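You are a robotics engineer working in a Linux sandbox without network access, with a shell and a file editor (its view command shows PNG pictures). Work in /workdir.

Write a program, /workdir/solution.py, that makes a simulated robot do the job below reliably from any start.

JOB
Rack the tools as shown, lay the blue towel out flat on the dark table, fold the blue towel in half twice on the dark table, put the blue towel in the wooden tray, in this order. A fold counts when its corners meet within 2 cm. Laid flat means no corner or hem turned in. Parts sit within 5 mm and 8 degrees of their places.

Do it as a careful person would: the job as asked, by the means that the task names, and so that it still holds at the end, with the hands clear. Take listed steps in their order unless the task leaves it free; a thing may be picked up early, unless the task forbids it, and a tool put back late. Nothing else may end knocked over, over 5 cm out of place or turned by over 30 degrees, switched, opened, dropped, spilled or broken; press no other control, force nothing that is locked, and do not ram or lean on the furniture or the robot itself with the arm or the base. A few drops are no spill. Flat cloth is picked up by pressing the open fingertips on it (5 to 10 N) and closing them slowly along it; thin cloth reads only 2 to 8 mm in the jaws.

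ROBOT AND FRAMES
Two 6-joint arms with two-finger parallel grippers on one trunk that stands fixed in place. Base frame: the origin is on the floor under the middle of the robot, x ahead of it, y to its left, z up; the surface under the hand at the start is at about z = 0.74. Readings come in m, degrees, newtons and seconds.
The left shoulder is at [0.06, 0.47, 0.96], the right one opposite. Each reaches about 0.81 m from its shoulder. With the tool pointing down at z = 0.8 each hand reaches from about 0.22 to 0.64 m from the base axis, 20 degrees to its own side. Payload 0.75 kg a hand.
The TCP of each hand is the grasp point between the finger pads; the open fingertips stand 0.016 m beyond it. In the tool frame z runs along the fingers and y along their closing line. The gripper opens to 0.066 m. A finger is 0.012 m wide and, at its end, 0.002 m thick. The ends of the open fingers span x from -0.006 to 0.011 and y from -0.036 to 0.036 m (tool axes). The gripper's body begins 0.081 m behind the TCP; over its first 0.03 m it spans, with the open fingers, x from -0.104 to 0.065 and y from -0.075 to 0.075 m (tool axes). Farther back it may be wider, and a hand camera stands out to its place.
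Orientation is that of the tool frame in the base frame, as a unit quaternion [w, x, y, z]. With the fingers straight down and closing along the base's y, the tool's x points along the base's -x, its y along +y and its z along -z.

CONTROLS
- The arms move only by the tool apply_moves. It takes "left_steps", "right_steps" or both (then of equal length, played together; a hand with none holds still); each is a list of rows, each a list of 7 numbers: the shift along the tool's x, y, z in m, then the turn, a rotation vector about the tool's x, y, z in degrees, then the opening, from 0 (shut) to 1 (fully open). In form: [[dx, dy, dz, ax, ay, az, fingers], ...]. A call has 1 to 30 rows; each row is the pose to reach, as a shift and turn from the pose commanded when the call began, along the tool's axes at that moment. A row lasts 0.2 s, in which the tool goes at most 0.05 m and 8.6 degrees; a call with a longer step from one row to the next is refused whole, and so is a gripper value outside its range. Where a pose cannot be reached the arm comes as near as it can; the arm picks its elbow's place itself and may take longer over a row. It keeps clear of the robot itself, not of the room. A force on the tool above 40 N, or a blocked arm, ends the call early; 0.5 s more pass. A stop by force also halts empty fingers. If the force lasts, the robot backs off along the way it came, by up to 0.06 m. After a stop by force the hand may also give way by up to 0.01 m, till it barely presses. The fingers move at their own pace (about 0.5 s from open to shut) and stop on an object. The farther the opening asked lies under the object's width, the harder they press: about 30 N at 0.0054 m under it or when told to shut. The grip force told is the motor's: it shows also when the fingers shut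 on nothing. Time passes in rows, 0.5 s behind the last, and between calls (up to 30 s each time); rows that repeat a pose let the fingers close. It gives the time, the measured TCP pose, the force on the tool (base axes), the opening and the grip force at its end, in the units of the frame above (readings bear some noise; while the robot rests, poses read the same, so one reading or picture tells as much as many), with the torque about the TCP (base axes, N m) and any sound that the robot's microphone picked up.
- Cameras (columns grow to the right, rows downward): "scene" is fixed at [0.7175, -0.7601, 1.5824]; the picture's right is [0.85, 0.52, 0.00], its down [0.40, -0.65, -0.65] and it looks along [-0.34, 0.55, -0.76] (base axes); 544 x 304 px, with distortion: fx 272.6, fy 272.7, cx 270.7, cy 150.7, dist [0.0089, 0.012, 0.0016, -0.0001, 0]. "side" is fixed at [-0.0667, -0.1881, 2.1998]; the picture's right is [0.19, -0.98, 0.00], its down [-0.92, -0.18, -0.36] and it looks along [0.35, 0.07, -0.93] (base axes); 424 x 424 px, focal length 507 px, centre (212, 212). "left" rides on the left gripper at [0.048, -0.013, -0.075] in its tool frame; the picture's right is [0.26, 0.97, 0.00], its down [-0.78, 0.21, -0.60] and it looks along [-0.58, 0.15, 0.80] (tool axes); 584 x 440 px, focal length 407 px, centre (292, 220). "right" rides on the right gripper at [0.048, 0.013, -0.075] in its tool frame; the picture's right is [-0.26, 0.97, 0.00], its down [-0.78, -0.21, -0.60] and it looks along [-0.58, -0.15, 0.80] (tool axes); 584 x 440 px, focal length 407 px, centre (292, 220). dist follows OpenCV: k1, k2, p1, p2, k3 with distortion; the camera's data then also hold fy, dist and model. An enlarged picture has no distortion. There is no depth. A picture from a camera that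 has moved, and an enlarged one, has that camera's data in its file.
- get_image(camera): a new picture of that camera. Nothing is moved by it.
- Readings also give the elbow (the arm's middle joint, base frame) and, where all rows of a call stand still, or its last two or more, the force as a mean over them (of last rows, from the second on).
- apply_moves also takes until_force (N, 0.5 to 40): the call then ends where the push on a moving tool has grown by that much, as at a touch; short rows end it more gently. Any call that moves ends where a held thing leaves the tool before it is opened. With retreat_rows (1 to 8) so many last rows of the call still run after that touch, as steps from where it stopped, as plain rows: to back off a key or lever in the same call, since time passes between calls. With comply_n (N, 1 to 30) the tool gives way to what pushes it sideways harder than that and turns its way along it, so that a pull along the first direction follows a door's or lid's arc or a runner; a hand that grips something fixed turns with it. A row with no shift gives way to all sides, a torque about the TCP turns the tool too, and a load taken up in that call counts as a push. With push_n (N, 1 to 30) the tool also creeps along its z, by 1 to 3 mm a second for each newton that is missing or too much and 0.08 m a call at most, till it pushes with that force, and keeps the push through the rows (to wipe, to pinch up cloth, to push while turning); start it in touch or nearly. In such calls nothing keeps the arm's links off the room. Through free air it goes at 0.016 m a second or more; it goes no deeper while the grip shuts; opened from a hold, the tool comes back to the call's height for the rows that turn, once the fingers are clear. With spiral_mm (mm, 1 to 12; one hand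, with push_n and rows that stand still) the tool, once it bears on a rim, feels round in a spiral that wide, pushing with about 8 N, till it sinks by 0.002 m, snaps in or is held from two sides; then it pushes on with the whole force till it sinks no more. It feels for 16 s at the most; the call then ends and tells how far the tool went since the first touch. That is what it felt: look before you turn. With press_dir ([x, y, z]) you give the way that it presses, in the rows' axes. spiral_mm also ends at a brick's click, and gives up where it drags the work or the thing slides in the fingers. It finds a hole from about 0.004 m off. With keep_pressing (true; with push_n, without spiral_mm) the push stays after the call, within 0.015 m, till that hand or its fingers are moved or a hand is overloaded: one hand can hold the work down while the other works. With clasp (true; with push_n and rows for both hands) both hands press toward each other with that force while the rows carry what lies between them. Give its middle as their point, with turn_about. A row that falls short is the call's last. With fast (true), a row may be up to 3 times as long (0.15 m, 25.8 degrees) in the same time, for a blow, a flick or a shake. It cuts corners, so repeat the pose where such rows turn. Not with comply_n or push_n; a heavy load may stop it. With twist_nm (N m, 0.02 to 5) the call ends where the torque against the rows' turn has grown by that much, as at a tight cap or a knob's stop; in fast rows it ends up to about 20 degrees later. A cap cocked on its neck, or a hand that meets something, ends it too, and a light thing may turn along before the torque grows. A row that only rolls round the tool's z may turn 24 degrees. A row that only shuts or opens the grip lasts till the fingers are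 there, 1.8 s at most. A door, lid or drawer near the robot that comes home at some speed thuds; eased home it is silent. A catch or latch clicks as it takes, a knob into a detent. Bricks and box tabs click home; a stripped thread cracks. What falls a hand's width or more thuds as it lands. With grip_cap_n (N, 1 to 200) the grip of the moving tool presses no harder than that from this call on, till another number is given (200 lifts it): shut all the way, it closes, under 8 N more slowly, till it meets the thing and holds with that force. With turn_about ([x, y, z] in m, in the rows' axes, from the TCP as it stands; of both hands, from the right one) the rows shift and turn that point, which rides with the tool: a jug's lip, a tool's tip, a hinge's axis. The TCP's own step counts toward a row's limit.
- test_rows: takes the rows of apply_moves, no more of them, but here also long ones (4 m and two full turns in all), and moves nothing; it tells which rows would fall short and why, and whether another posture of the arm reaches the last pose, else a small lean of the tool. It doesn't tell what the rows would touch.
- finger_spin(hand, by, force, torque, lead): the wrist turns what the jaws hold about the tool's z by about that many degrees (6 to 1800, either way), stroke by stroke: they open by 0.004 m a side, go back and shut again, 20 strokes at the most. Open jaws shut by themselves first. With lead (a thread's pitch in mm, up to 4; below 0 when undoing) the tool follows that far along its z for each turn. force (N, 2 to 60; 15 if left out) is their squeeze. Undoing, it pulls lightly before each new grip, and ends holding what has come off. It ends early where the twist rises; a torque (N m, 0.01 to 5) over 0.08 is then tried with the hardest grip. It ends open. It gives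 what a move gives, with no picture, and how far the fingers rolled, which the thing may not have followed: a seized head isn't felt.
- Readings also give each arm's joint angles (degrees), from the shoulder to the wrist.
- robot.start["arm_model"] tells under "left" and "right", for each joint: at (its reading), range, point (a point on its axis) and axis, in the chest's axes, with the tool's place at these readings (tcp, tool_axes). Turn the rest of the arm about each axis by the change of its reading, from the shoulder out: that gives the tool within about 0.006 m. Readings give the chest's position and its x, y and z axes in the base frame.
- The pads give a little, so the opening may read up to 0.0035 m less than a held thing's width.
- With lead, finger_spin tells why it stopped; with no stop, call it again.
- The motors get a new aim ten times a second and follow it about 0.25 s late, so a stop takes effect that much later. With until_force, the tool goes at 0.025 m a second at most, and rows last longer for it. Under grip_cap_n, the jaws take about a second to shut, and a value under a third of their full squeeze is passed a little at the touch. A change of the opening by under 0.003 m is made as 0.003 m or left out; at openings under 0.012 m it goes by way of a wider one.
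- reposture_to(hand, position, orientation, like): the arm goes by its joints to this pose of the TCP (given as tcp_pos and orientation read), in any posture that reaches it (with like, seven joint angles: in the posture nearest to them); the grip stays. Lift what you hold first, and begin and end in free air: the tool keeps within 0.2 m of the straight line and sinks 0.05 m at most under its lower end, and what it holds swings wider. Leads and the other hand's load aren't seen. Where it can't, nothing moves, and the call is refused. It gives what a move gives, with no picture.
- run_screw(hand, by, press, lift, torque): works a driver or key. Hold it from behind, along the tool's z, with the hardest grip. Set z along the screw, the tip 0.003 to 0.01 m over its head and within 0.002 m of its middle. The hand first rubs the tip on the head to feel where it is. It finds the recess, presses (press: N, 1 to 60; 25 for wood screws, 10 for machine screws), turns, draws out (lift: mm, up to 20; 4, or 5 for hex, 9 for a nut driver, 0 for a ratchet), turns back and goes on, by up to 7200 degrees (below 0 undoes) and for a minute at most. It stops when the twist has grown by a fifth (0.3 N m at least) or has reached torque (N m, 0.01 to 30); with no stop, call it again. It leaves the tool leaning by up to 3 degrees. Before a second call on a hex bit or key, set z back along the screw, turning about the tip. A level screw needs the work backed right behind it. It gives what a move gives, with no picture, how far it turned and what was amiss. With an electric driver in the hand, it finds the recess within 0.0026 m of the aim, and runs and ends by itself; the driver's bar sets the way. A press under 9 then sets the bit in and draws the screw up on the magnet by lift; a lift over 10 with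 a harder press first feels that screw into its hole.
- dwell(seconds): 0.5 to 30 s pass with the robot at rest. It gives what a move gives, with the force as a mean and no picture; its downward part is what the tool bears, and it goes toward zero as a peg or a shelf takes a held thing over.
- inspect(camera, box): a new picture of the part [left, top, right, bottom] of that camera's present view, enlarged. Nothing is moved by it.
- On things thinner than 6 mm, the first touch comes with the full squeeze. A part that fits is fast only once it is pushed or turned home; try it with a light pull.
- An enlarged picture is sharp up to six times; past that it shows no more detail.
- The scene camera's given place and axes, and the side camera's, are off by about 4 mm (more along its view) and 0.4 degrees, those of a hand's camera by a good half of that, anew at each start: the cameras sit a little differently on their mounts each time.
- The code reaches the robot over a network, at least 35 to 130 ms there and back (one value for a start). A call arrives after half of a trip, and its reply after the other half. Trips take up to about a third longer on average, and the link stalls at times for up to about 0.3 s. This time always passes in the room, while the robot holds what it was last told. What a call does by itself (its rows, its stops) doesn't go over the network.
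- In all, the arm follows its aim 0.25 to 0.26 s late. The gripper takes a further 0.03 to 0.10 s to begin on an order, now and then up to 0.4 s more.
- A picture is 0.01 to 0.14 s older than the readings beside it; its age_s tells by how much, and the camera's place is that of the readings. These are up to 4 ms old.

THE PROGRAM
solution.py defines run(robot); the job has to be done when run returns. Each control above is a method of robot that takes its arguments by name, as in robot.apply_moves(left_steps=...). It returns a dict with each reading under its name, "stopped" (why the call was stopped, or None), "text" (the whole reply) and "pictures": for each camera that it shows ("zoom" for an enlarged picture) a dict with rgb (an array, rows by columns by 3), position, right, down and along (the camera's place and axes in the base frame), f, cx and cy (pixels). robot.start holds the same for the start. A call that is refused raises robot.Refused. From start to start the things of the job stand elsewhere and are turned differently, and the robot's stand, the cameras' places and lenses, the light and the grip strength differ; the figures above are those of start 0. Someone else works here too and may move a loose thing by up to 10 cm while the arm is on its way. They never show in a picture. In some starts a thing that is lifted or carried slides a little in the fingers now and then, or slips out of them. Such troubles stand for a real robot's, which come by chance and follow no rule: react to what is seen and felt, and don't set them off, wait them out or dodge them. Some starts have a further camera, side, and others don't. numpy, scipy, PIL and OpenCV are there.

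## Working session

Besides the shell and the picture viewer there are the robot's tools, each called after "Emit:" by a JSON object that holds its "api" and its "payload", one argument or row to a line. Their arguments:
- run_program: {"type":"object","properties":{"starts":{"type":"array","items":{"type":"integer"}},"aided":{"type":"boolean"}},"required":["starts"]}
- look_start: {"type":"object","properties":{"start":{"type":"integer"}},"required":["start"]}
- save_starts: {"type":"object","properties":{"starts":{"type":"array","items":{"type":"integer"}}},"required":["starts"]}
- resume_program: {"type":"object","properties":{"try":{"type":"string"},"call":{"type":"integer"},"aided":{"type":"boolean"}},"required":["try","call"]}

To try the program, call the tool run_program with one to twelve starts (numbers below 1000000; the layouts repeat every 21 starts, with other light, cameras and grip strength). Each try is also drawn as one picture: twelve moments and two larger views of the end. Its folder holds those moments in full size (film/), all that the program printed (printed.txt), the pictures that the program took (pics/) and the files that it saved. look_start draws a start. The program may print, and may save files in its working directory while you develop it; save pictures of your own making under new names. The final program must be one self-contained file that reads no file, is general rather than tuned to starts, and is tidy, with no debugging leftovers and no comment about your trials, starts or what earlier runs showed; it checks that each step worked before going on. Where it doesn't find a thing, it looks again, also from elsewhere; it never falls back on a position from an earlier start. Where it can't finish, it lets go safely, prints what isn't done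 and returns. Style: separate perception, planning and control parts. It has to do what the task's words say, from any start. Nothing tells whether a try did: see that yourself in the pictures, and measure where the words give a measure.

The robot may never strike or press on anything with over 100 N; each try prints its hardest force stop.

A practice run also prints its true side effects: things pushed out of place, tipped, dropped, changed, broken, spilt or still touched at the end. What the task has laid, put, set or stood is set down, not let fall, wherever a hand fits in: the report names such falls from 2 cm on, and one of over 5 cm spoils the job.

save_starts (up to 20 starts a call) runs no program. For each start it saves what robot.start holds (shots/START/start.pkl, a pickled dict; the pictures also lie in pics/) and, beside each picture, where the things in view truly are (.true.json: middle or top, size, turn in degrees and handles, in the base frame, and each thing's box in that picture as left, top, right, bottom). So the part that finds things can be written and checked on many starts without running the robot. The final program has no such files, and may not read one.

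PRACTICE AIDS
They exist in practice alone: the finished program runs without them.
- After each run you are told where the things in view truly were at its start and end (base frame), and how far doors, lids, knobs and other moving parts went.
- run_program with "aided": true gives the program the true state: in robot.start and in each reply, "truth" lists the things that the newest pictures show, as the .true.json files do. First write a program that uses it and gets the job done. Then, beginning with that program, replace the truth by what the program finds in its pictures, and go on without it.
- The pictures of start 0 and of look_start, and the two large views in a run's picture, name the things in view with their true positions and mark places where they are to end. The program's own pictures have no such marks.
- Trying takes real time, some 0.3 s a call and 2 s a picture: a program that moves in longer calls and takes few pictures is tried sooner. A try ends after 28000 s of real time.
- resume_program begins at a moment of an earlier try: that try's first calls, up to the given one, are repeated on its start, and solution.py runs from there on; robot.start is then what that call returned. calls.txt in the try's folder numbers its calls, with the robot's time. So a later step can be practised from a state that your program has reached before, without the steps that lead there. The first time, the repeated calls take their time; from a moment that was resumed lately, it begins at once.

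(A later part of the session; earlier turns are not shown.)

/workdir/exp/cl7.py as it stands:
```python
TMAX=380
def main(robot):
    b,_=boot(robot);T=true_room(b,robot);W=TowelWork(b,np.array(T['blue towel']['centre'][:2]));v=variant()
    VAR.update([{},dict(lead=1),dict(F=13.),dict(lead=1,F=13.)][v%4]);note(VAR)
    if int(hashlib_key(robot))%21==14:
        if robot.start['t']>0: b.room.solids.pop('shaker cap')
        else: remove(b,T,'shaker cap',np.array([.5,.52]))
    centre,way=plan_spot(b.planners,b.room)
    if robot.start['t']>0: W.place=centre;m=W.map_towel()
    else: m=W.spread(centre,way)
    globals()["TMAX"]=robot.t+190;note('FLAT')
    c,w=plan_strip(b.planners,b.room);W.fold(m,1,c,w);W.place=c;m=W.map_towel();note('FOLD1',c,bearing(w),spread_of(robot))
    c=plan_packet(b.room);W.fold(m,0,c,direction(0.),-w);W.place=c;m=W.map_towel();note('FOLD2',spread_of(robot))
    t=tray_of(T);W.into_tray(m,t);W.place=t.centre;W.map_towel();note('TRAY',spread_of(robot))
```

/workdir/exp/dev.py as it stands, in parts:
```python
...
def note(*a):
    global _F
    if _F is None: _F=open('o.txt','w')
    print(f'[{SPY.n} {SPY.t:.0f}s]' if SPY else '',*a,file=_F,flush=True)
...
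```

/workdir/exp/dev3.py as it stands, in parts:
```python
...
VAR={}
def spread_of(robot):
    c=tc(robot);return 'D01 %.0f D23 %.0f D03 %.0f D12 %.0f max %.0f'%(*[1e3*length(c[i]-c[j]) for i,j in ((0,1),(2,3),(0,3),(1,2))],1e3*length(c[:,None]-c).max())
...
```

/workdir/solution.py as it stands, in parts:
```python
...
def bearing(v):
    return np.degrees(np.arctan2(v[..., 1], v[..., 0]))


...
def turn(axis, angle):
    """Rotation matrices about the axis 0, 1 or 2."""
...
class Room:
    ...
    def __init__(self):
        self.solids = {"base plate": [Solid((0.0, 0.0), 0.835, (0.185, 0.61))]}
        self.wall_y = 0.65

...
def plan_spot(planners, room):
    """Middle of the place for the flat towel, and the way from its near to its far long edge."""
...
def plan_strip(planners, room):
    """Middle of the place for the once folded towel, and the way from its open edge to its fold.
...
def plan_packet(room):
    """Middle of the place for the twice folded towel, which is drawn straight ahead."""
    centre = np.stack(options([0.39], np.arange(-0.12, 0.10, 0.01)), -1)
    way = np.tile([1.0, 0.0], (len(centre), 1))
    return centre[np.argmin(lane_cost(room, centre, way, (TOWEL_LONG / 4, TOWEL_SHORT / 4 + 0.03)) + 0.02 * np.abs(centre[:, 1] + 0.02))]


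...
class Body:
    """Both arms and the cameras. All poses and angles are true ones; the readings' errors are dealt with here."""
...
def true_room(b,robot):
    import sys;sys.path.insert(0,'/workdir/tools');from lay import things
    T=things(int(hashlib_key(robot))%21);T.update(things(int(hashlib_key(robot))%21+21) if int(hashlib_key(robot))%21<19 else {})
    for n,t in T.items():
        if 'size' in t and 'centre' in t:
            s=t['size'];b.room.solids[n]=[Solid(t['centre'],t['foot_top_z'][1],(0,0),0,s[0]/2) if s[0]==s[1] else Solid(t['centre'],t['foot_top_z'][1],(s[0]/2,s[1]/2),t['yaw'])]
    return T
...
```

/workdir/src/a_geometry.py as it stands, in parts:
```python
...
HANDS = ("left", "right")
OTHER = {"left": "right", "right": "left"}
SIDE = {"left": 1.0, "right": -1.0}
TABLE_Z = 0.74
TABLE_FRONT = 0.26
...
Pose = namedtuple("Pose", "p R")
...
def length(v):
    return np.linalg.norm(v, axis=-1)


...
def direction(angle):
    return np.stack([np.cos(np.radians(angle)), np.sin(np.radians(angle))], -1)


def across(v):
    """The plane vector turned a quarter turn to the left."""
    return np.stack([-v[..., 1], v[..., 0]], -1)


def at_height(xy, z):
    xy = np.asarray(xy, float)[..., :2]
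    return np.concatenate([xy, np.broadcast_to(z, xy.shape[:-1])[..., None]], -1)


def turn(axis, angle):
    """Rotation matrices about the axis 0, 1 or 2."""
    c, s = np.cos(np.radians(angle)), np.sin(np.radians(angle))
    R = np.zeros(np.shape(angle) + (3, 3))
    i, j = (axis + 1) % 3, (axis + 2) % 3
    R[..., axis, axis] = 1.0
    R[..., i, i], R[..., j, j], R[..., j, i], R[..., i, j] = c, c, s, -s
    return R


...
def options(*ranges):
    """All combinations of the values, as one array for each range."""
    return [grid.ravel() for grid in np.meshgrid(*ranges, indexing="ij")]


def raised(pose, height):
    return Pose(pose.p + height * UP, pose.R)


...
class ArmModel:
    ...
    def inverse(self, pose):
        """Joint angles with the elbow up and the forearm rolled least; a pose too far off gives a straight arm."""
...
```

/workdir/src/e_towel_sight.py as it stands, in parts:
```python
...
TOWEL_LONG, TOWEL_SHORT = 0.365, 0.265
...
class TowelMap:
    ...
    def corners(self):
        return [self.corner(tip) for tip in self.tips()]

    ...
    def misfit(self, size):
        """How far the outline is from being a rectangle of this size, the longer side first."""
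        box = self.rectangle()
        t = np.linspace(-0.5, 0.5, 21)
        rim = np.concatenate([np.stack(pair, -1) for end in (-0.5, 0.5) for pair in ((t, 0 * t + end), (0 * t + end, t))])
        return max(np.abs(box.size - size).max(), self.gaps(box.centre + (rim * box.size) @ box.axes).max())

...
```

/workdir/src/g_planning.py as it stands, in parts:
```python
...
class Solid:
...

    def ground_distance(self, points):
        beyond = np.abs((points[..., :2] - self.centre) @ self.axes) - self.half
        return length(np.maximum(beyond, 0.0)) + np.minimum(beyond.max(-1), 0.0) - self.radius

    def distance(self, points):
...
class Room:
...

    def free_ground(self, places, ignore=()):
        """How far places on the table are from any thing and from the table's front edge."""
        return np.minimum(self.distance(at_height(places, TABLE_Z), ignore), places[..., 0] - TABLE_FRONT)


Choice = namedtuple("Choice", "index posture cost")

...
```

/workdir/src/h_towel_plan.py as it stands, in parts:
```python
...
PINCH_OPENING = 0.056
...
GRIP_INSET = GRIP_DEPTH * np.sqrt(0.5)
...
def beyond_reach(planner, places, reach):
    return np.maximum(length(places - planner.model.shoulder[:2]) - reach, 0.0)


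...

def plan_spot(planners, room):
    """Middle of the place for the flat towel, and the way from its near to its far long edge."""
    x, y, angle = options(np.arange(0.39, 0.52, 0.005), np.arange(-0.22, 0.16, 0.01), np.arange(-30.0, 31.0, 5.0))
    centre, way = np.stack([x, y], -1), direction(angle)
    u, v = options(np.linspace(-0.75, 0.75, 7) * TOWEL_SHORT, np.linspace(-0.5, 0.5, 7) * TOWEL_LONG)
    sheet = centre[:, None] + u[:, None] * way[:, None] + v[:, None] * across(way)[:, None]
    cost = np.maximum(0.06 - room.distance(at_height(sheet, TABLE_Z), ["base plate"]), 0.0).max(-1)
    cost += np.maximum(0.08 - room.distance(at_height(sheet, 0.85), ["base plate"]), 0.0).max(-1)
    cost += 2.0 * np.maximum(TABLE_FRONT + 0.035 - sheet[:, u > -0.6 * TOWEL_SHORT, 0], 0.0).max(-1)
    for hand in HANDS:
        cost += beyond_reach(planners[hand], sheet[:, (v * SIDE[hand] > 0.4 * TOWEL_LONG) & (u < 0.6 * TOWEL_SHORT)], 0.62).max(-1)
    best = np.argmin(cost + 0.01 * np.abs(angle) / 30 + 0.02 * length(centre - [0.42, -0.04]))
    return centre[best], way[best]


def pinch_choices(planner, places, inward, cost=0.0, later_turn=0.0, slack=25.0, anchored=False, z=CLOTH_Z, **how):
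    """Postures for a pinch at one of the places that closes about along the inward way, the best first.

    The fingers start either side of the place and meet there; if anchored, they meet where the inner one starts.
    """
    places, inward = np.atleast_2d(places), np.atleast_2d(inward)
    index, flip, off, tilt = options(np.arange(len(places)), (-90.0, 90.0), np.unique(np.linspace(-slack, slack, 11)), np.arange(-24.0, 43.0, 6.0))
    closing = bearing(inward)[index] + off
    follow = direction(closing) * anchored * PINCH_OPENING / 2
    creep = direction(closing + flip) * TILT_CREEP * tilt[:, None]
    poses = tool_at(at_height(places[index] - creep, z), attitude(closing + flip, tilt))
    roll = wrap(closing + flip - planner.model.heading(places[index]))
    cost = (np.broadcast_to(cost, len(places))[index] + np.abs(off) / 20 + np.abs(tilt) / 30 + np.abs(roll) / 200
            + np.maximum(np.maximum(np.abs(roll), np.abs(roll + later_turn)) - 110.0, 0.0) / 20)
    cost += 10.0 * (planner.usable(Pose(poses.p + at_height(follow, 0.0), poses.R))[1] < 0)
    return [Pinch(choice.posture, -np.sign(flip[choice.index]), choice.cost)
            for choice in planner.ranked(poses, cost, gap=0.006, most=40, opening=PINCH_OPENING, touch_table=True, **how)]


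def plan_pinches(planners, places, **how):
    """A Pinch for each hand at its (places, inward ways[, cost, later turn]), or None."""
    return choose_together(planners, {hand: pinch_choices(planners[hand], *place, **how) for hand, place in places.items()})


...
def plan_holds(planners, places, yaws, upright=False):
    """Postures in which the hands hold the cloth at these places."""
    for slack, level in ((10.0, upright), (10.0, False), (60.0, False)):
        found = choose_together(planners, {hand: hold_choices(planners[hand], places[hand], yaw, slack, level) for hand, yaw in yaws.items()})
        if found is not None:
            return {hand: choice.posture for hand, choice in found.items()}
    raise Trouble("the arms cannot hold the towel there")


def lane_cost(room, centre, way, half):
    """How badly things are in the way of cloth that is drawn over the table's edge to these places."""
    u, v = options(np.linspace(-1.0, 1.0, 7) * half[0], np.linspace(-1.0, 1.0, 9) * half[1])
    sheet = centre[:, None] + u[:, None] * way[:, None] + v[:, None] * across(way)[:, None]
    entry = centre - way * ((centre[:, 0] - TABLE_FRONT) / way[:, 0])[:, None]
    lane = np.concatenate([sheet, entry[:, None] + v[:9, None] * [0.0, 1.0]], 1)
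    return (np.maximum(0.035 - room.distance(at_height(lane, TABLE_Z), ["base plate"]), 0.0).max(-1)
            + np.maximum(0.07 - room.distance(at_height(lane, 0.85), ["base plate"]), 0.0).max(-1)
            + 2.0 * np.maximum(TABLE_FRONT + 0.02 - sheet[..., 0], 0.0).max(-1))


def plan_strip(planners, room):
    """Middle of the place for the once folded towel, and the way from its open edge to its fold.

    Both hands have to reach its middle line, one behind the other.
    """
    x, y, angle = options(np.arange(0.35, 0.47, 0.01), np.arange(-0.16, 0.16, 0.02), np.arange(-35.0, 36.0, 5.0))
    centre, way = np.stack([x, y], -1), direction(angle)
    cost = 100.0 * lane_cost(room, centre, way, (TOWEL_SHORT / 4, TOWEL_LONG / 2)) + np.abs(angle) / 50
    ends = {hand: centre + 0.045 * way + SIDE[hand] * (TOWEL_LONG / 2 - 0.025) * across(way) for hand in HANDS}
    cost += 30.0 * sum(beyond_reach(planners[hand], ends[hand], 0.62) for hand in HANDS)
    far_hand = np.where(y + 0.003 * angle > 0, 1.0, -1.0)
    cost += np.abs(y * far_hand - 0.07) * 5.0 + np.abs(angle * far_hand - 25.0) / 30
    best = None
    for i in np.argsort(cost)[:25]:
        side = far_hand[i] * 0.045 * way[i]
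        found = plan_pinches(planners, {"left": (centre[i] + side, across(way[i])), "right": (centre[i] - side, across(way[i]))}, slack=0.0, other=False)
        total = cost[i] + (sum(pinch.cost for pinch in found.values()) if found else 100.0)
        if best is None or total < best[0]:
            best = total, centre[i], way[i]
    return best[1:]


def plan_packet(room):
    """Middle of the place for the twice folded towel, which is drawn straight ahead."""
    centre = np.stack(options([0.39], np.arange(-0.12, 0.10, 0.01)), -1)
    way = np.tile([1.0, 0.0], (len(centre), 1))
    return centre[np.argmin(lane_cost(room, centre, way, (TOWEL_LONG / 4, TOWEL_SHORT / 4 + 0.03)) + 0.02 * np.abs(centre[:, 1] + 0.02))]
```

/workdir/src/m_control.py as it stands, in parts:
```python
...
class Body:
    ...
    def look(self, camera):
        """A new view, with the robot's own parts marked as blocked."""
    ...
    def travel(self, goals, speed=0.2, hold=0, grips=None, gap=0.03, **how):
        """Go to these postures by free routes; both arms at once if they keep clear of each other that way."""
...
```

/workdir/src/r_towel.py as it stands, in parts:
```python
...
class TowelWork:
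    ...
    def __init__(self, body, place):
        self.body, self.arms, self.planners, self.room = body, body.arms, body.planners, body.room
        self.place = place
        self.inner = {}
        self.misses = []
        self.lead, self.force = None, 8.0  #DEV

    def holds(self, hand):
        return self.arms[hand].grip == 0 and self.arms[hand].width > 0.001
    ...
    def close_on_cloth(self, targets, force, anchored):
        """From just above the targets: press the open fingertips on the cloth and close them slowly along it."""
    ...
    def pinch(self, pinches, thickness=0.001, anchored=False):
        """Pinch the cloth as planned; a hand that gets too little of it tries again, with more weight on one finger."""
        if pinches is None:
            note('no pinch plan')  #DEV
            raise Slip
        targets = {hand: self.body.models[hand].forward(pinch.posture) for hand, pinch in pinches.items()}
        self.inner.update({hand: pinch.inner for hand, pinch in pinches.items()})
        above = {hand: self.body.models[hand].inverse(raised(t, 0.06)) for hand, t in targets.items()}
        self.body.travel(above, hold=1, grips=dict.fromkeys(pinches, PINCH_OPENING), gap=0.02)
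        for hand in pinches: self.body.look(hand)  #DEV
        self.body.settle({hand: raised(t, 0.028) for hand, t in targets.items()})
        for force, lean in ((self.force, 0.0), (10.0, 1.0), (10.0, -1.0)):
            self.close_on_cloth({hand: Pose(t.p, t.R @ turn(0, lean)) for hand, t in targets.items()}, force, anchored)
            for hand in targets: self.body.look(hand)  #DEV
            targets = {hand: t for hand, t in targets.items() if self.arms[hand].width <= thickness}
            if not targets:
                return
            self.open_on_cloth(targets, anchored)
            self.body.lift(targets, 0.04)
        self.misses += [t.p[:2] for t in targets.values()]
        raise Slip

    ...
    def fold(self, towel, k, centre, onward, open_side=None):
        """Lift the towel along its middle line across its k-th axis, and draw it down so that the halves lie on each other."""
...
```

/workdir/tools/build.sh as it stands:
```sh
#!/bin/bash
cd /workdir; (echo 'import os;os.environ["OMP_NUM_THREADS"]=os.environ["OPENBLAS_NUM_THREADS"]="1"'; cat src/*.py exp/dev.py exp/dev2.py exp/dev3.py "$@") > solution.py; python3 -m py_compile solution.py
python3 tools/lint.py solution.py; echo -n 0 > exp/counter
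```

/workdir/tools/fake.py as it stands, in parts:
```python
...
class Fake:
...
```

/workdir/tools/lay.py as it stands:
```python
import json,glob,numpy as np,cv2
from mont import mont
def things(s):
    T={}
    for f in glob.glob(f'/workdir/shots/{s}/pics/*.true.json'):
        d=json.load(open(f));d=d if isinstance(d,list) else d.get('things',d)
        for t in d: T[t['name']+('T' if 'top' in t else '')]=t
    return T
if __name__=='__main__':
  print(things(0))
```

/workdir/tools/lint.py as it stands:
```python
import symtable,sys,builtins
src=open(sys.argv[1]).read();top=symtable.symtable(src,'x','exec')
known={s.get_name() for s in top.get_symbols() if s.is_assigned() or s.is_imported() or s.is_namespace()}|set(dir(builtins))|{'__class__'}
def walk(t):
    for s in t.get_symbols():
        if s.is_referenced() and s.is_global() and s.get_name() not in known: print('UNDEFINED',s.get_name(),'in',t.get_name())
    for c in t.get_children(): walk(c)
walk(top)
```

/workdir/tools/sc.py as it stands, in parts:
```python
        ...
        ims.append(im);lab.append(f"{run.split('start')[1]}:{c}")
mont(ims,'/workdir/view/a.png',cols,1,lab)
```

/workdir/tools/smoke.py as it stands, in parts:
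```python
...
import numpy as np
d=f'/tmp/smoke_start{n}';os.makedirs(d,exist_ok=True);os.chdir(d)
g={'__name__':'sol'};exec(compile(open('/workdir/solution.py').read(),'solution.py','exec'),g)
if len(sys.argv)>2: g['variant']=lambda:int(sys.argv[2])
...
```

```bash
cd /workdir; sed -i 's/    raise Trouble("the arms cannot hold the towel there")/    note("no hold", places, yaws, {h: len(hold_choices(planners[h], places[h], yaws[h], 60.0, False)) for h in yaws})  #DEV\n&/' src/h_towel_plan.py; tools/build.sh exp/cl7.py; python3 /tmp/a.py 1 >/dev/null; grep "no hold" /tmp/smoke_start1/o.txt; python3 - <<'E'
import sys;sys.path.insert(0,'/workdir/tools')
from lay import things
for n in (1,13):
  for k,t in things(n).items(): print(k,{a:b for a,b in t.items() if a not in('name','box')})
E
```

```text
[33 52s] no hold {'left': array([0.35  , 0.0235, 0.767 ]), 'right': array([ 0.35  , -0.2835,  0.767 ])} {'left': np.float64(-3.552713678800501e-14), 'right': np.float64(0.0)} {'left': 60, 'right': 0}
tool stand {'centre': [0.597, 0.238, 0.766], 'size': [0.2, 0.096, 0.053], 'yaw': -95.0, 'tilt': 0, 'foot_top_z': [0.74, 0.793]}
small shaker {'centre': [0.542, 0.439, 0.789], 'size': [0.06, 0.06, 0.098], 'yaw': 4.0, 'tilt': 0, 'foot_top_z': [0.74, 0.838]}
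copper jigger {'centre': [0.417, 0.097, 0.776], 'size': [0.044, 0.044, 0.073], 'yaw': 162.0, 'tilt': 0, 'foot_top_z': [0.74, 0.813]}
walnut muddler {'centre': [0.329, 0.444, 0.816], 'size': [0.03, 0.03, 0.152], 'yaw': 22.0, 'tilt': 0, 'foot_top_z': [0.74, 0.892]}
short bar spoon {'centre': [0.408, 0.368, 0.757], 'size': [0.187, 0.023, 0.011], 'yaw': -69.0, 'tilt': 0, 'foot_top_z': [0.751, 0.762]}
strainer top {'centre': [0.471, 0.565, 0.764], 'size': [0.065, 0.065, 0.048], 'yaw': 148.0, 'tilt': 0, 'foot_top_z': [0.74, 0.788]}
shaker cap {'centre': [0.344, 0.166, 0.751], 'size': [0.036, 0.036, 0.023], 'yaw': -66.0, 'tilt': 0, 'foot_top_z': [0.74, 0.763]}
blue towel {'centre': [0.663, -0.336, 0.762], 'corners': [[0.545, -0.372, 0.741], [0.747, -0.391, 0.755], [0.738, -0.318, 0.799], [0.567, -0.287, 0.742]], 'top_z': 0.811, 'own_corners': [[0.661, -0.399, 0.741], [0.769, -0.374, 0.741], [0.738, -0.318, 0.799], [0.545, -0.372, 0.741]], 'lies_open': 0.21}
dark tableT {'top': [0.63, 0.0, 0.74], 'size': [1.48, 0.74], 'yaw': -90.0}
wooden trayT {'top': [0.383, -0.363, 0.746], 'size': [0.238, 0.188], 'yaw': -92.0}
wooden tray {'centre': [0.383, -0.363, 0.755], 'size': [0.25, 0.2, 0.03], 'yaw': -92.0, 'tilt': 0, 'foot_top_z': [0.74, 0.77]}
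spoon rest {'centre': [0.406, 0.372, 0.748], 'size': [0.09, 0.028, 0.016], 'yaw': -69.0, 'tilt': 0, 'foot_top_z': [0.74, 0.756]}
tool stand {'centre': [0.585, 0.113, 0.766], 'size': [0.2, 0.096, 0.053], 'yaw': -58.0, 'tilt': 0, 'foot_top_z': [0.74, 0.793]}
small shaker {'centre': [0.444, 0.364, 0.789], 'size': [0.06, 0.06, 0.098], 'yaw': -38.0, 'tilt': 0, 'foot_top_z': [0.74, 0.838]}
copper jigger {'centre': [0.41, 0.472, 0.776], 'size': [0.044, 0.044, 0.073], 'yaw': 153.0, 'tilt': 0, 'foot_top_z': [0.74, 0.813]}
walnut muddler {'centre': [0.423, 0.222, 0.816], 'size': [0.03, 0.03, 0.152], 'yaw': 30.0, 'tilt': 0, 'foot_top_z': [0.74, 0.892]}
short bar spoon {'centre': [0.327, 0.176, 0.757], 'size': [0.187, 0.023, 0.011], 'yaw': -97.0, 'tilt': 0, 'foot_top_z': [0.751, 0.762]}
strainer top {'centre': [0.427, 0.067, 0.764], 'size': [0.065, 0.065, 0.048], 'yaw': 21.0, 'tilt': 0, 'foot_top_z': [0.74, 0.788]}
shaker cap {'centre': [0.57, 0.382, 0.751], 'size': [0.036, 0.036, 0.023], 'yaw': 55.0, 'tilt': 0, 'foot_top_z': [0.74, 0.763]}
blue towel {'centre': [0.619, -0.484, 0.762], 'corners': [[0.534, -0.547, 0.741], [0.684, -0.518, 0.771], [0.71, -0.46, 0.758], [0.57, -0.421, 0.753]], 'top_z': 0.806, 'own_corners': [[0.64, -0.542, 0.743], [0.71, -0.46, 0.758], [0.7, -0.489, 0.769], [0.534, -0.547, 0.741]], 'lies_open': 0.18}
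dark tableT {'top': [0.63, -0.1, 0.74], 'size': [1.48, 0.74], 'yaw': -90.0}
wooden trayT {'top': [0.385, -0.442, 0.746], 'size': [0.238, 0.188], 'yaw': -93.0}
spoon rest {'centre': [0.328, 0.181, 0.748], 'size': [0.09, 0.028, 0.016], 'yaw': -97.0, 'tilt': 0, 'foot_top_z': [0.74, 0.756]}
wooden tray {'centre': [0.385, -0.442, 0.755], 'size': [0.25, 0.2, 0.03], 'yaw': -93.0, 'tilt': 0, 'foot_top_z': [0.74, 0.77]}
```

```bash
cd /workdir; cat > tools/spots.py <<'E'
import sys,os;sys.path.insert(0,'/workdir/tools')
from fake import *
exec(open('/workdir/solution.py').read())
ims=[]
def px(p): p=np.asarray(p);return np.stack([(0.55-p[...,1])*300,(0.8-p[...,0])*300],-1).astype(np.int32)
def rect(im,c,ang,size,col,th=1): cv2.polylines(im,[px(np.array(c[:2])+(np.array([[1,1],[1,-1],[-1,-1],[-1,1]])*np.array(size[:2])/2)@turn(2,ang)[:2,:2].T)],True,col,th)
for n in range(21):
    d=f'/tmp/smoke_start{n}';os.makedirs(d,exist_ok=True);os.chdir(d);r=Fake(n);b=Body(r);T=true_room(b,r)
    for k in list(b.room.solids):
        if k not in('tool stand','wooden tray','spoon rest','leaflet','base plate'): del b.room.solids[k]
    b.room.solids['tool stand'][0].top=.92
    im=np.full((190,350,3),255,np.uint8);cv2.line(im,tuple(px([.26,1]).tolist()),tuple(px([.26,-1]).tolist()),(0,0,0))
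    for k in ('tool stand','wooden tray','spoon rest','leaflet'):
        if k in T: rect(im,T[k]['centre'],T[k]['yaw'],T[k]['size'],(0,0,0),2)
    c,w=plan_spot(b.planners,b.room);rect(im,c,bearing(w),(.28,.375),(255,0,0));s='%d %.2f %.2f %d'%(n,*c,bearing(w))
    c,w=plan_strip(b.planners,b.room);rect(im,c,bearing(w),(.14,.375),(0,160,0))
    c=plan_packet(b.room);rect(im,c,0,(.19,.14),(0,0,255))
    cv2.putText(im,s,(2,12),0,.45,(0,0,0));ims.append(im)
ims+=[ims[0]*0]*3
cv2.imwrite('/workdir/view/a.png',np.vstack([np.hstack(ims[i:i+4]) for i in range(0,24,4)]))
E
python3 tools/spots.py
```

```text
(no output)
```

View /workdir/view/a.png

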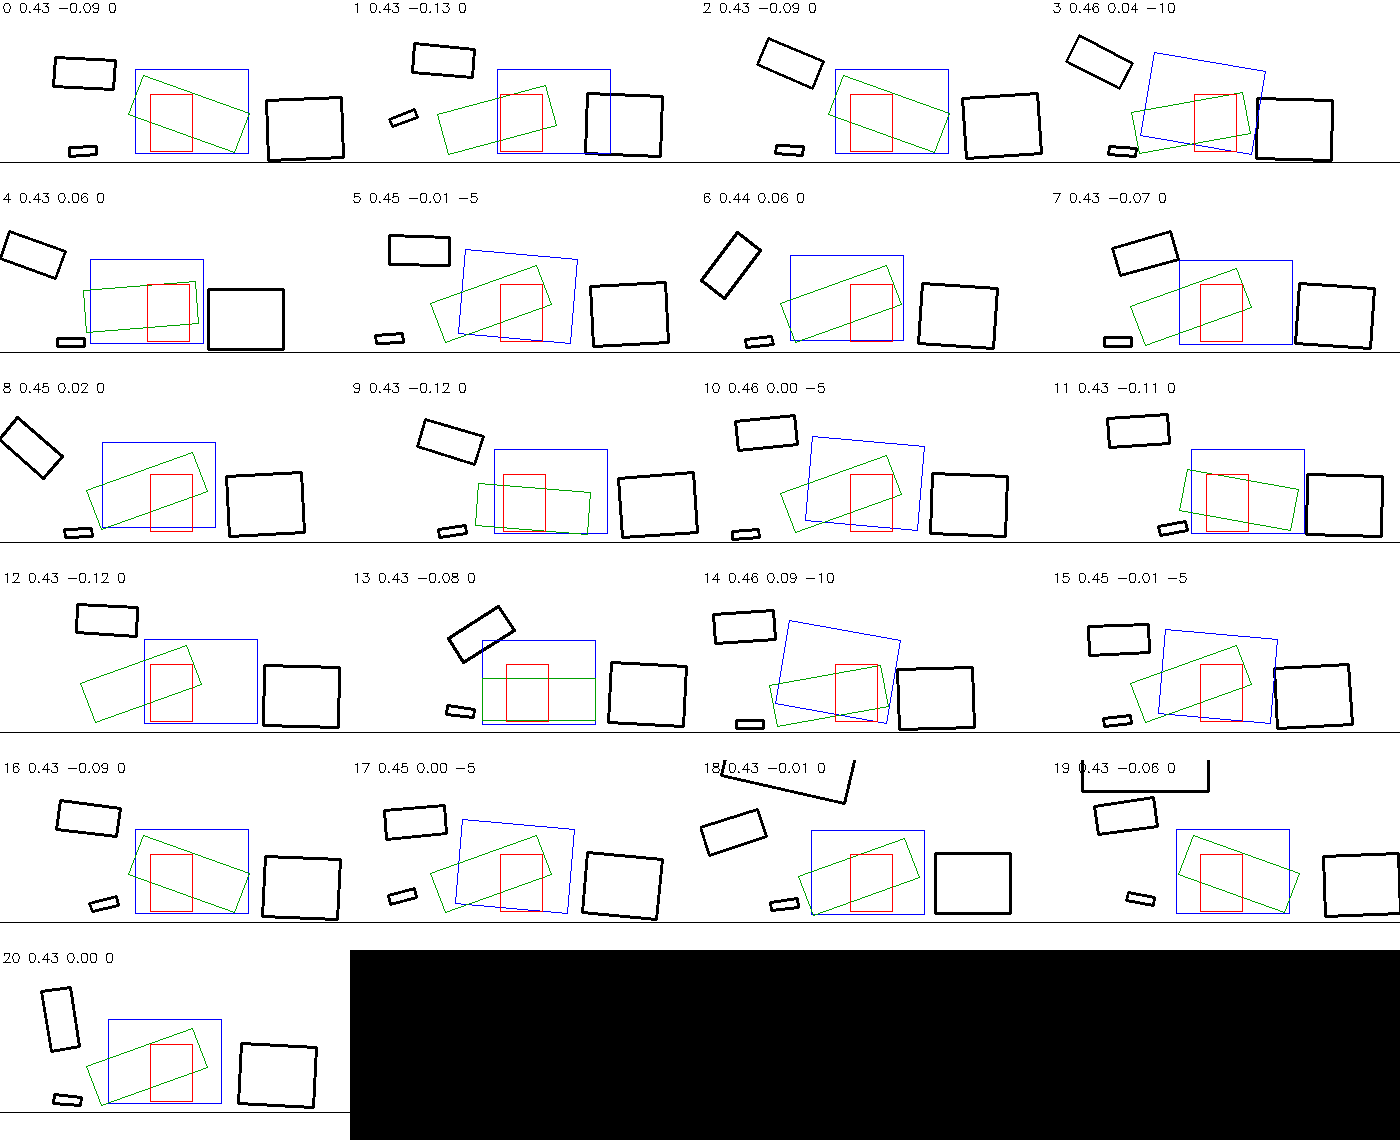

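```bash
cd /workdir; python3 - <<'E'
import re
p='src/h_towel_plan.py';s=open(p).read()
a=s.index('def plan_spot(');b=s.index('def pinch_choices(')
s=s[:a]+'''def sheet_points(centre, way, depth, width):
    """Points of rectangles about these centres, so deep along their ways and so wide."""
    u, v = options(np.linspace(-0.5, 0.5, 7) * depth, np.linspace(-0.5, 0.5, 9) * width)
    return centre[:, None] + u[:, None] * way[:, None] + v[:, None] * across(way)[:, None]


def laying_cost(planners, room, centre, way, depth, width, inset):
    """How awkward it is to draw cloth of this size to each place, with the hands so far in from its far corners."""
    sheet = sheet_points(centre, way, depth, width)
    entry = at_height(centre - way * ((centre[:, 0] - TABLE_FRONT) / way[:, 0])[:, None], 0.0)[:, :2]
    cost = room.crowding(sheet, 0.04) + 0.3 * room.crowding(sheet_points(entry + [0.03, 0.0], np.tile([1.0, 0.0], (len(way), 1)), 0.06, width), 0.03)
    cost += (np.maximum(TABLE_FRONT + 0.03 - sheet[..., 0].min(-1), 0.0) / 0.025) ** 2
    for hand in HANDS:
        hold = centre + (depth / 2 - inset) * way + SIDE[hand] * (width / 2 - inset) * across(way)
        cost += (beyond_reach(planners[hand], hold, 0.56) / 0.06) ** 2 + room.crowding(hold[:, None], 0.10, over=0.85)
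    return cost


def plan_spot(planners, room):
    """Middle of the place for the flat towel, and the way from its near to its far long edge."""
    x, y, angle = options(np.arange(0.40, 0.51, 0.005), np.arange(-0.20, 0.16, 0.01), np.arange(-30.0, 31.0, 5.0))
    centre, way = np.stack([x, y], -1), direction(angle)
    cost = laying_cost(planners, room, centre, way, TOWEL_SHORT + 0.01, TOWEL_LONG + 0.01, GRIP_INSET)
    cost += 0.1 * room.crowding(sheet_points(centre, way, 1.5 * TOWEL_SHORT, TOWEL_LONG), 0.08)
    best = np.argmin(cost + 0.05 * np.abs(angle) / 30 + 0.2 * length(centre - [0.43, -0.02]))
    return centre[best], way[best]


'''+s[b:]
a=s.index('def lane_cost(')
s=s[:a]+'''def plan_strip(planners, room):
    """Middle of the place for the once folded towel, and the way from its open edge to its fold.

    Both hands have to reach its middle line, one behind the other, also if it comes to lie a little off.
    """
    x, y, angle = options(np.arange(0.35, 0.47, 0.01), np.arange(-0.14, 0.15, 0.01), np.arange(-40.0, 41.0, 5.0))
    centre, way = np.stack([x, y], -1), direction(angle)
    cost = laying_cost(planners, room, centre, way, TOWEL_SHORT / 2 + 0.01, TOWEL_LONG + 0.01, 0.025)
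    far_side = np.where(y + 0.003 * angle > 0, 1.0, -1.0)
    for hand in HANDS:
        cost += (beyond_reach(planners[hand], centre + (0.05 * SIDE[hand] * far_side)[:, None] * way, 0.53) / 0.05) ** 2
    cost += (np.maximum(30.0 - angle * far_side, 0.0) / 25) ** 2
    for i in np.argsort(cost)[:60]:
        side = far_side[i] * 0.045 * way[i]
        if all(plan_pinches(planners, {hand: (centre[i] + off + SIDE[hand] * side, across(way[i])) for hand in HANDS}, slack=0.0, other=False)
               for off in ([0.015, 0.015], [0.015, -0.015])):
            return centre[i], way[i]
    return centre[np.argmin(cost)], way[np.argmin(cost)]


def plan_packet(planners, room):
    """Middle of the place for the twice folded towel, which is drawn straight ahead, and the right hand takes from there."""
    centre = np.stack(options([0.38], np.arange(-0.12, 0.10, 0.01)), -1)
    cost = laying_cost(planners, room, centre, np.tile([1.0, 0.0], (len(centre), 1)), TOWEL_LONG / 2, TOWEL_SHORT / 2 + 0.01, 0.025)
    return centre[np.argmin(cost + (beyond_reach(planners["right"], centre + [TOWEL_LONG / 4, 0.0], 0.54) / 0.04) ** 2)]


'''
open(p,'w').write(s)
p='src/g_planning.py';s=open(p).read()
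a=s.index('    def free_ground(');b=s.index('Choice = ')
s=s[:a]+'''    def crowding(self, places, margin, over=TABLE_Z):
        """A cost for each set of places on the table: 1 for each thing above that height that it just touches, 0 beyond the margin."""
        return sum((np.maximum(margin - solid.ground_distance(places).min(-1), 0.0) / margin) ** 2
                   for name, solids in self.solids.items() for solid in solids if solid.top > over and name != "base plate")


'''+s[b:]
open(p,'w').write(s)
E
sed -i 's/plan_packet(b.room)/plan_packet(b.planners,b.room)/' exp/cl7.py /tmp/a.py tools/spots.py
python3 - <<'E'
p='/workdir/src/r_towel.py';s=open(p).read()
s=s.replace('''        above = {hand: self.body.models[hand].inverse(raised(t, 0.06)) for hand, t in targets.items()}
        self.body.travel(above, hold=1, grips=dict.fromkeys(pinches, PINCH_OPENING), gap=0.02)
''','''        above = {hand: self.body.models[hand].inverse(raised(t, 0.06)) for hand, t in targets.items()}
        if len(targets) == 2 and length(targets["left"].p - targets["right"].p) < 0.2:
            self.body.travel({hand: self.body.models[hand].inverse(Pose(t.p + [-0.02, 0.08 * SIDE[hand], 0.09], t.R)) for hand, t in targets.items()},
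                             grips=dict.fromkeys(pinches, PINCH_OPENING), gap=0.02)
        self.body.travel(above, hold=1, grips=dict.fromkeys(pinches, PINCH_OPENING), gap=0.02)
''')
open(p,'w').write(s)
E
tools/build.sh exp/cl7.py; time python3 tools/spots.py; for n in $(seq 0 20); do echo "$n: $(python3 /tmp/a.py $n | grep -v -E '^strip|^wall|^  |^$|\^\^' | cut -c1-60| tr '\n' '|' | cut -c1-200)"; done
```

```text
0: [ 0.38 -0.07] 343.6|
1: [ 0.38 -0.07] 310.1999999999999|
2: [ 0.38 -0.07] 313.39999999999986|
3: [ 0.38 -0.04] 339.2999999999999|
4: [ 0.38 -0.05] 308.6999999999999|
5: [ 0.38 -0.07] 310.9999999999999|
6: [ 0.38 -0.07] 309.99999999999983|
7: [ 0.38 -0.07] 309.1999999999999|
8: [ 0.38 -0.07] 339.3999999999999|
9: [ 0.38 -0.07] 342.8|
10: [ 0.38 -0.07] 309.1999999999999|
11: [ 0.38 -0.07] 341.3999999999999|
12: [ 0.38 -0.07] 313.3999999999999|
13: [ 0.38 -0.07] 316.79999999999995|
14: [ 0.38 -0.03] 311.29999999999984|
15: [ 0.38 -0.07] 345.3999999999999|
16: [ 0.38 -0.07] 314.9999999999999|
17: [ 0.38 -0.07] 309.9999999999999|
18: [ 0.38 -0.07] 339.3999999999999|
19: [ 0.38 -0.07] 341.0|
20: [ 0.38 -0.07] 338.9999999999999|
real	0m12.205s
user	0m11.513s
sys	0m0.685s
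```

View /workdir/view/a.png

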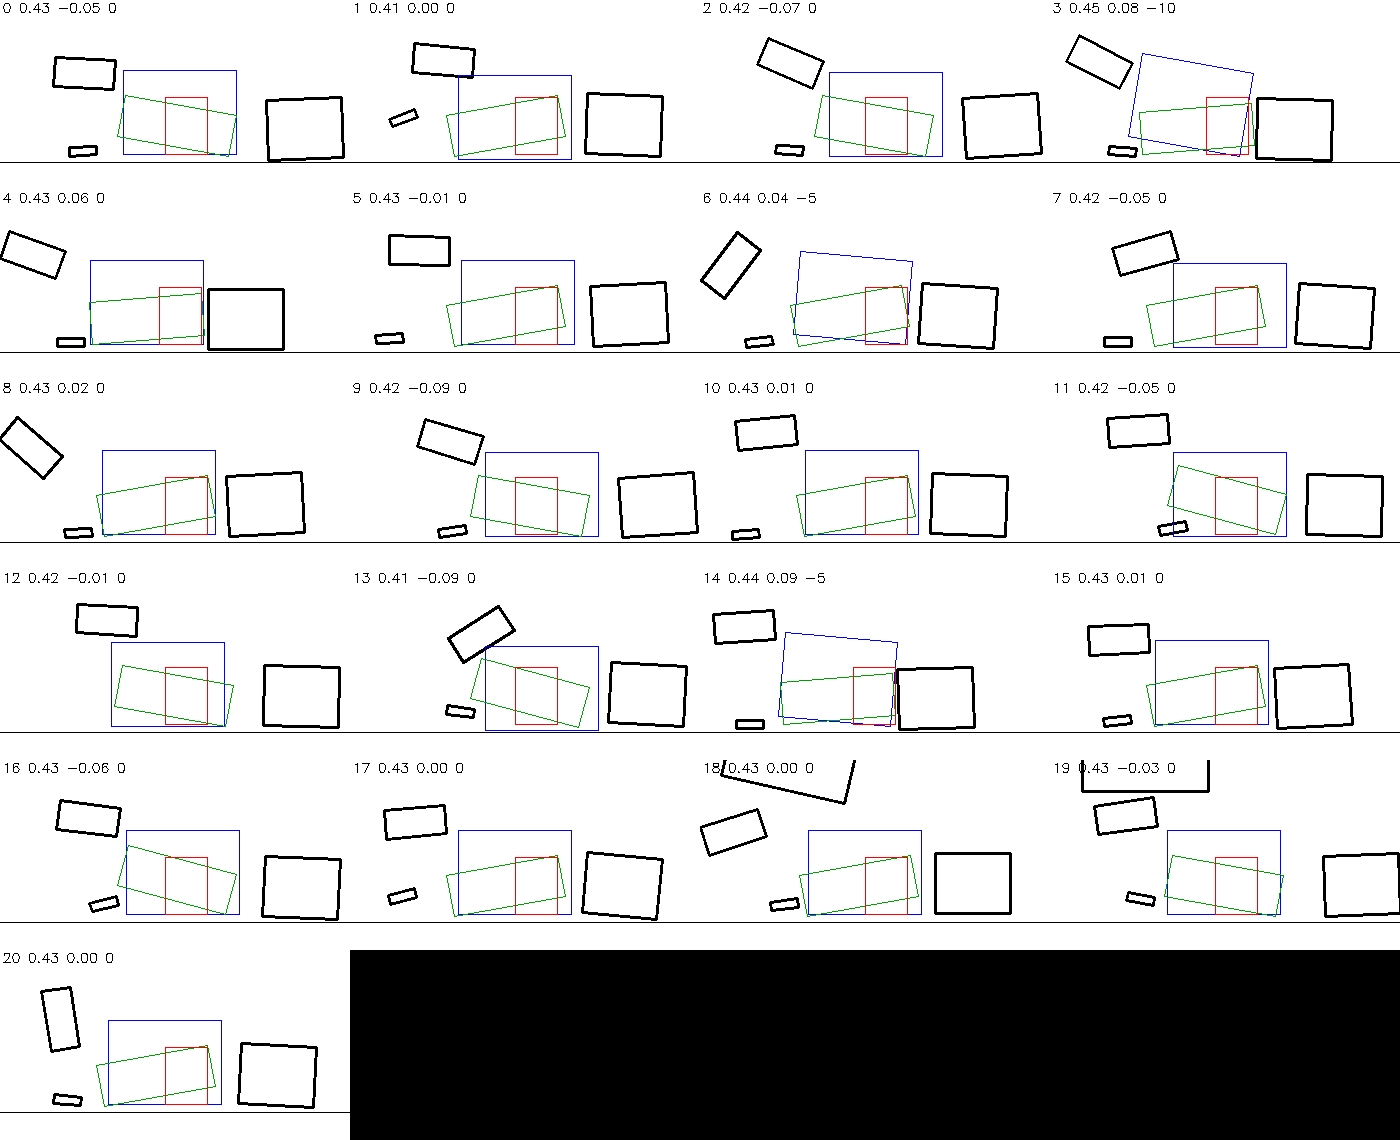

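```bash
cd /workdir; python3 - <<'E'
p='src/g_planning.py';s=open(p).read()
a=s.index('    def crowding(');b=s.index('Choice = ')
s=s[:a]+'''    def crowding(self, centre, way, half, margin, over=TABLE_Z):
        """A cost for rectangles on the table: 1 for each thing above that height that they just touch, 0 beyond the margin."""
        cost = 0.0
        for name, solids in self.solids.items():
            for solid in solids if name != "base plate" else ():
                if solid.top > over:
                    offsets = solid.rim() - centre[:, None]
                    local = np.stack([(offsets * axis[:, None]).sum(-1) for axis in (way, across(way))], -1)
                    cost += (np.maximum(margin - box_distance(local, half).min(-1) + solid.radius, 0.0) / margin) ** 2
        return cost


'''+s[b:]
s=s.replace('''    def ground_distance(self, points):
        beyond = np.abs((points[..., :2] - self.centre) @ self.axes) - self.half
        return length(np.maximum(beyond, 0.0)) + np.minimum(beyond.max(-1), 0.0) - self.radius
''','''    def rim(self):
        return self.centre + (square_rim(9) * 2.0 * self.half) @ self.axes.T

    def ground_distance(self, points):
        return box_distance((points[..., :2] - self.centre) @ self.axes, self.half) - self.radius
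''')
open(p,'w').write(s)
p='src/a_geometry.py';s=open(p).read()
s=s.replace('''def turn(axis, angle):''','''def box_distance(places, half):
    """Distance from a rectangle round the origin with these half sizes; negative inside."""
    beyond = np.abs(places) - half
    return length(np.maximum(beyond, 0.0)) + np.minimum(beyond.max(-1), 0.0)


def square_rim(count):
    """So many points along each side of the unit square round the origin."""
    t = np.linspace(-0.5, 0.5, count)
    return np.concatenate([np.stack(pair, -1) for end in (-0.5, 0.5) for pair in ((t, 0 * t + end), (0 * t + end, t))])


def turn(axis, angle):''')
open(p,'w').write(s)
p='src/e_towel_sight.py';s=open(p).read()
s=s.replace('''        t = np.linspace(-0.5, 0.5, 21)
        rim = np.concatenate([np.stack(pair, -1) for end in (-0.5, 0.5) for pair in ((t, 0 * t + end), (0 * t + end, t))])
''','').replace("(rim * box.size)","(square_rim(21) * box.size)")
open(p,'w').write(s)
p='src/h_towel_plan.py';s=open(p).read()
a=s.index('def sheet_points(');b=s.index('def plan_spot(')
s=s[:a]+'''def laying_cost(planners, room, centre, way, depth, width, inset):
    """How awkward it is to draw cloth of this size to each place, with the hands so far in from its far corners."""
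    half = np.array([depth, width]) / 2
    entry = centre - way * ((centre[:, 0] - TABLE_FRONT) / way[:, 0])[:, None]
    cost = 2.0 * room.crowding(centre, way, half, 0.04) + 0.5 * room.crowding(entry, np.tile([1.0, 0.0], (len(way), 1)), (0.06, half[1]), 0.03)
    cost += (np.maximum(TABLE_FRONT + 0.03 - centre[:, 0] + np.abs(way) @ half, 0.0) / 0.025) ** 2
    for hand in HANDS:
        hold = centre + (half[0] - inset) * way + SIDE[hand] * (half[1] - inset) * across(way)
        cost += (beyond_reach(planners[hand], hold, 0.56) / 0.06) ** 2 + room.crowding(hold, way, 0.0, 0.10, over=0.85)
    return cost


'''+s[b:]
s=s.replace("room.crowding(sheet_points(centre, way, 1.5 * TOWEL_SHORT, TOWEL_LONG), 0.08)","room.crowding(centre, way, (0.75 * TOWEL_SHORT, TOWEL_LONG / 2), 0.08)")
s=s.replace("TOWEL_LONG / 2, TOWEL_SHORT / 2 + 0.01, 0.025)\n    return centre[np.argmin(cost + (beyond_reach(planners[\"right\"], centre + [TOWEL_LONG / 4, 0.0], 0.54) / 0.04) ** 2)]","TOWEL_LONG / 2, TOWEL_SHORT / 2 + 0.04, 0.04)\n    return centre[np.argmin(cost + (beyond_reach(planners[\"right\"], centre + [TOWEL_LONG / 4, 0.0], 0.54) / 0.05) ** 2)]")
open(p,'w').write(s)
E
tools/build.sh exp/cl7.py; time python3 tools/spots.py; for n in $(seq 0 20); do echo -n "$n: $(python3 /tmp/a.py $n | grep -v -E '^strip|^wall|^  |^$|\^\^' | cut -c1-20| tr '\n' '|' | cut -c1-200)"; done; python3 -c "
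import cv2;i=cv2.imread('/workdir/view/a.png');cv2.imwrite('/workdir/view/a.png',cv2.resize(i,None,fx=.75,fy=.75,interpolation=cv2.INTER_AREA))"
```

```text
0: [ 0.38 -0.06] 342.2|1: [ 0.38 -0.06] 309.59|2: [ 0.38 -0.06] 313.39|3: [ 0.38 -0.02] 343.49|4: [ 0.38 -0.03] 308.89|5: [ 0.38 -0.06] 310.79|6: [ 0.38 -0.05] 309.59|7: [ 0.38 -0.06] 310.39|8: [ 0.38 -0.06] 339.39|9: [ 0.38 -0.06] 343.09|10: [ 0.38 -0.06] 308.99|11: [ 0.38 -0.06] 346.8|12: [ 0.38 -0.06] 313.39|13: [ 0.38 -0.06] 317.49|14: [ 0.38 -0.  ] 306.49|15: [ 0.38 -0.06] 345.19|16: [ 0.38 -0.06] 313.79|17: [ 0.38 -0.06] 309.79|18: [ 0.38 -0.06] 343.69|19: [ 0.38 -0.06] 341.0|20: [ 0.38 -0.06] 338.79|
real	0m12.735s
user	0m11.564s
sys	0m1.168s
```

View /workdir/view/a.png

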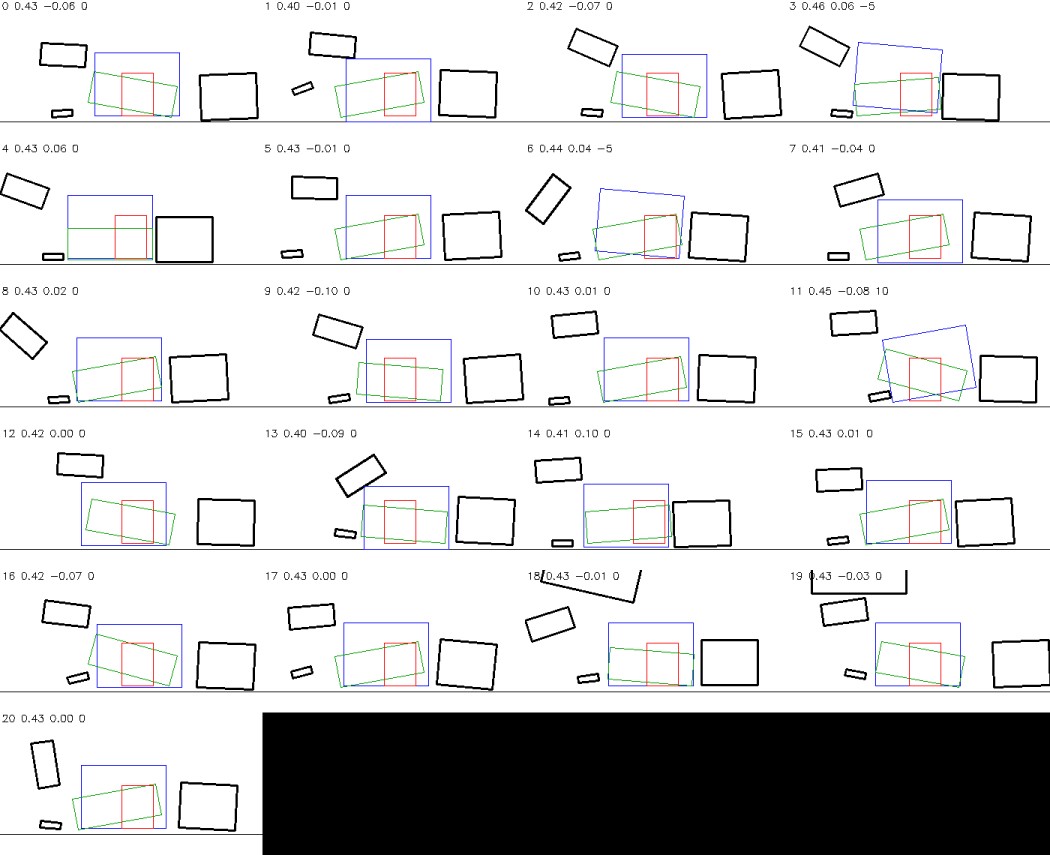

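```bash
cd /workdir; python3 - <<'E'
p='src/r_towel.py';s=open(p).read()
s=s.replace('''            self.close_on_cloth({hand: Pose(t.p, t.R @ turn(0, lean)) for hand, t in targets.items()}, force, anchored)
''','''            if self.lead and VAR.get('seq') and len(targets) == 2:  #DEV
                first, self.lead = self.lead, None  #DEV
                self.close_on_cloth({first: targets.pop(first)}, force, anchored); self.body.look(OTHER[first]); note('first', corners(self.body.robot))  #DEV
            self.close_on_cloth({hand: Pose(t.p, t.R @ turn(0, lean)) for hand, t in targets.items()}, force, anchored)
''')
s=s.replace('''        self.lead, self.force = None, 8.0  #DEV
        turned''','''        self.lead, self.force = None, 8.0  #DEV
        note('gathered', corners(self.body.robot), spread_of(self.body.robot))  #DEV
        turned''')
open(p,'w').write(s)
p='exp/cl7.py';s=open(p).read()
s=s.replace("[{},dict(lead=1),dict(F=13.),dict(lead=1,F=13.)][v%4]","[dict(F=11.),dict(lead=1,F=11.),dict(lead=1,seq=1)][v%3]")
open(p,'w').write(s)
E
tools/build.sh exp/cl7.py
```

```text
(no output)
```

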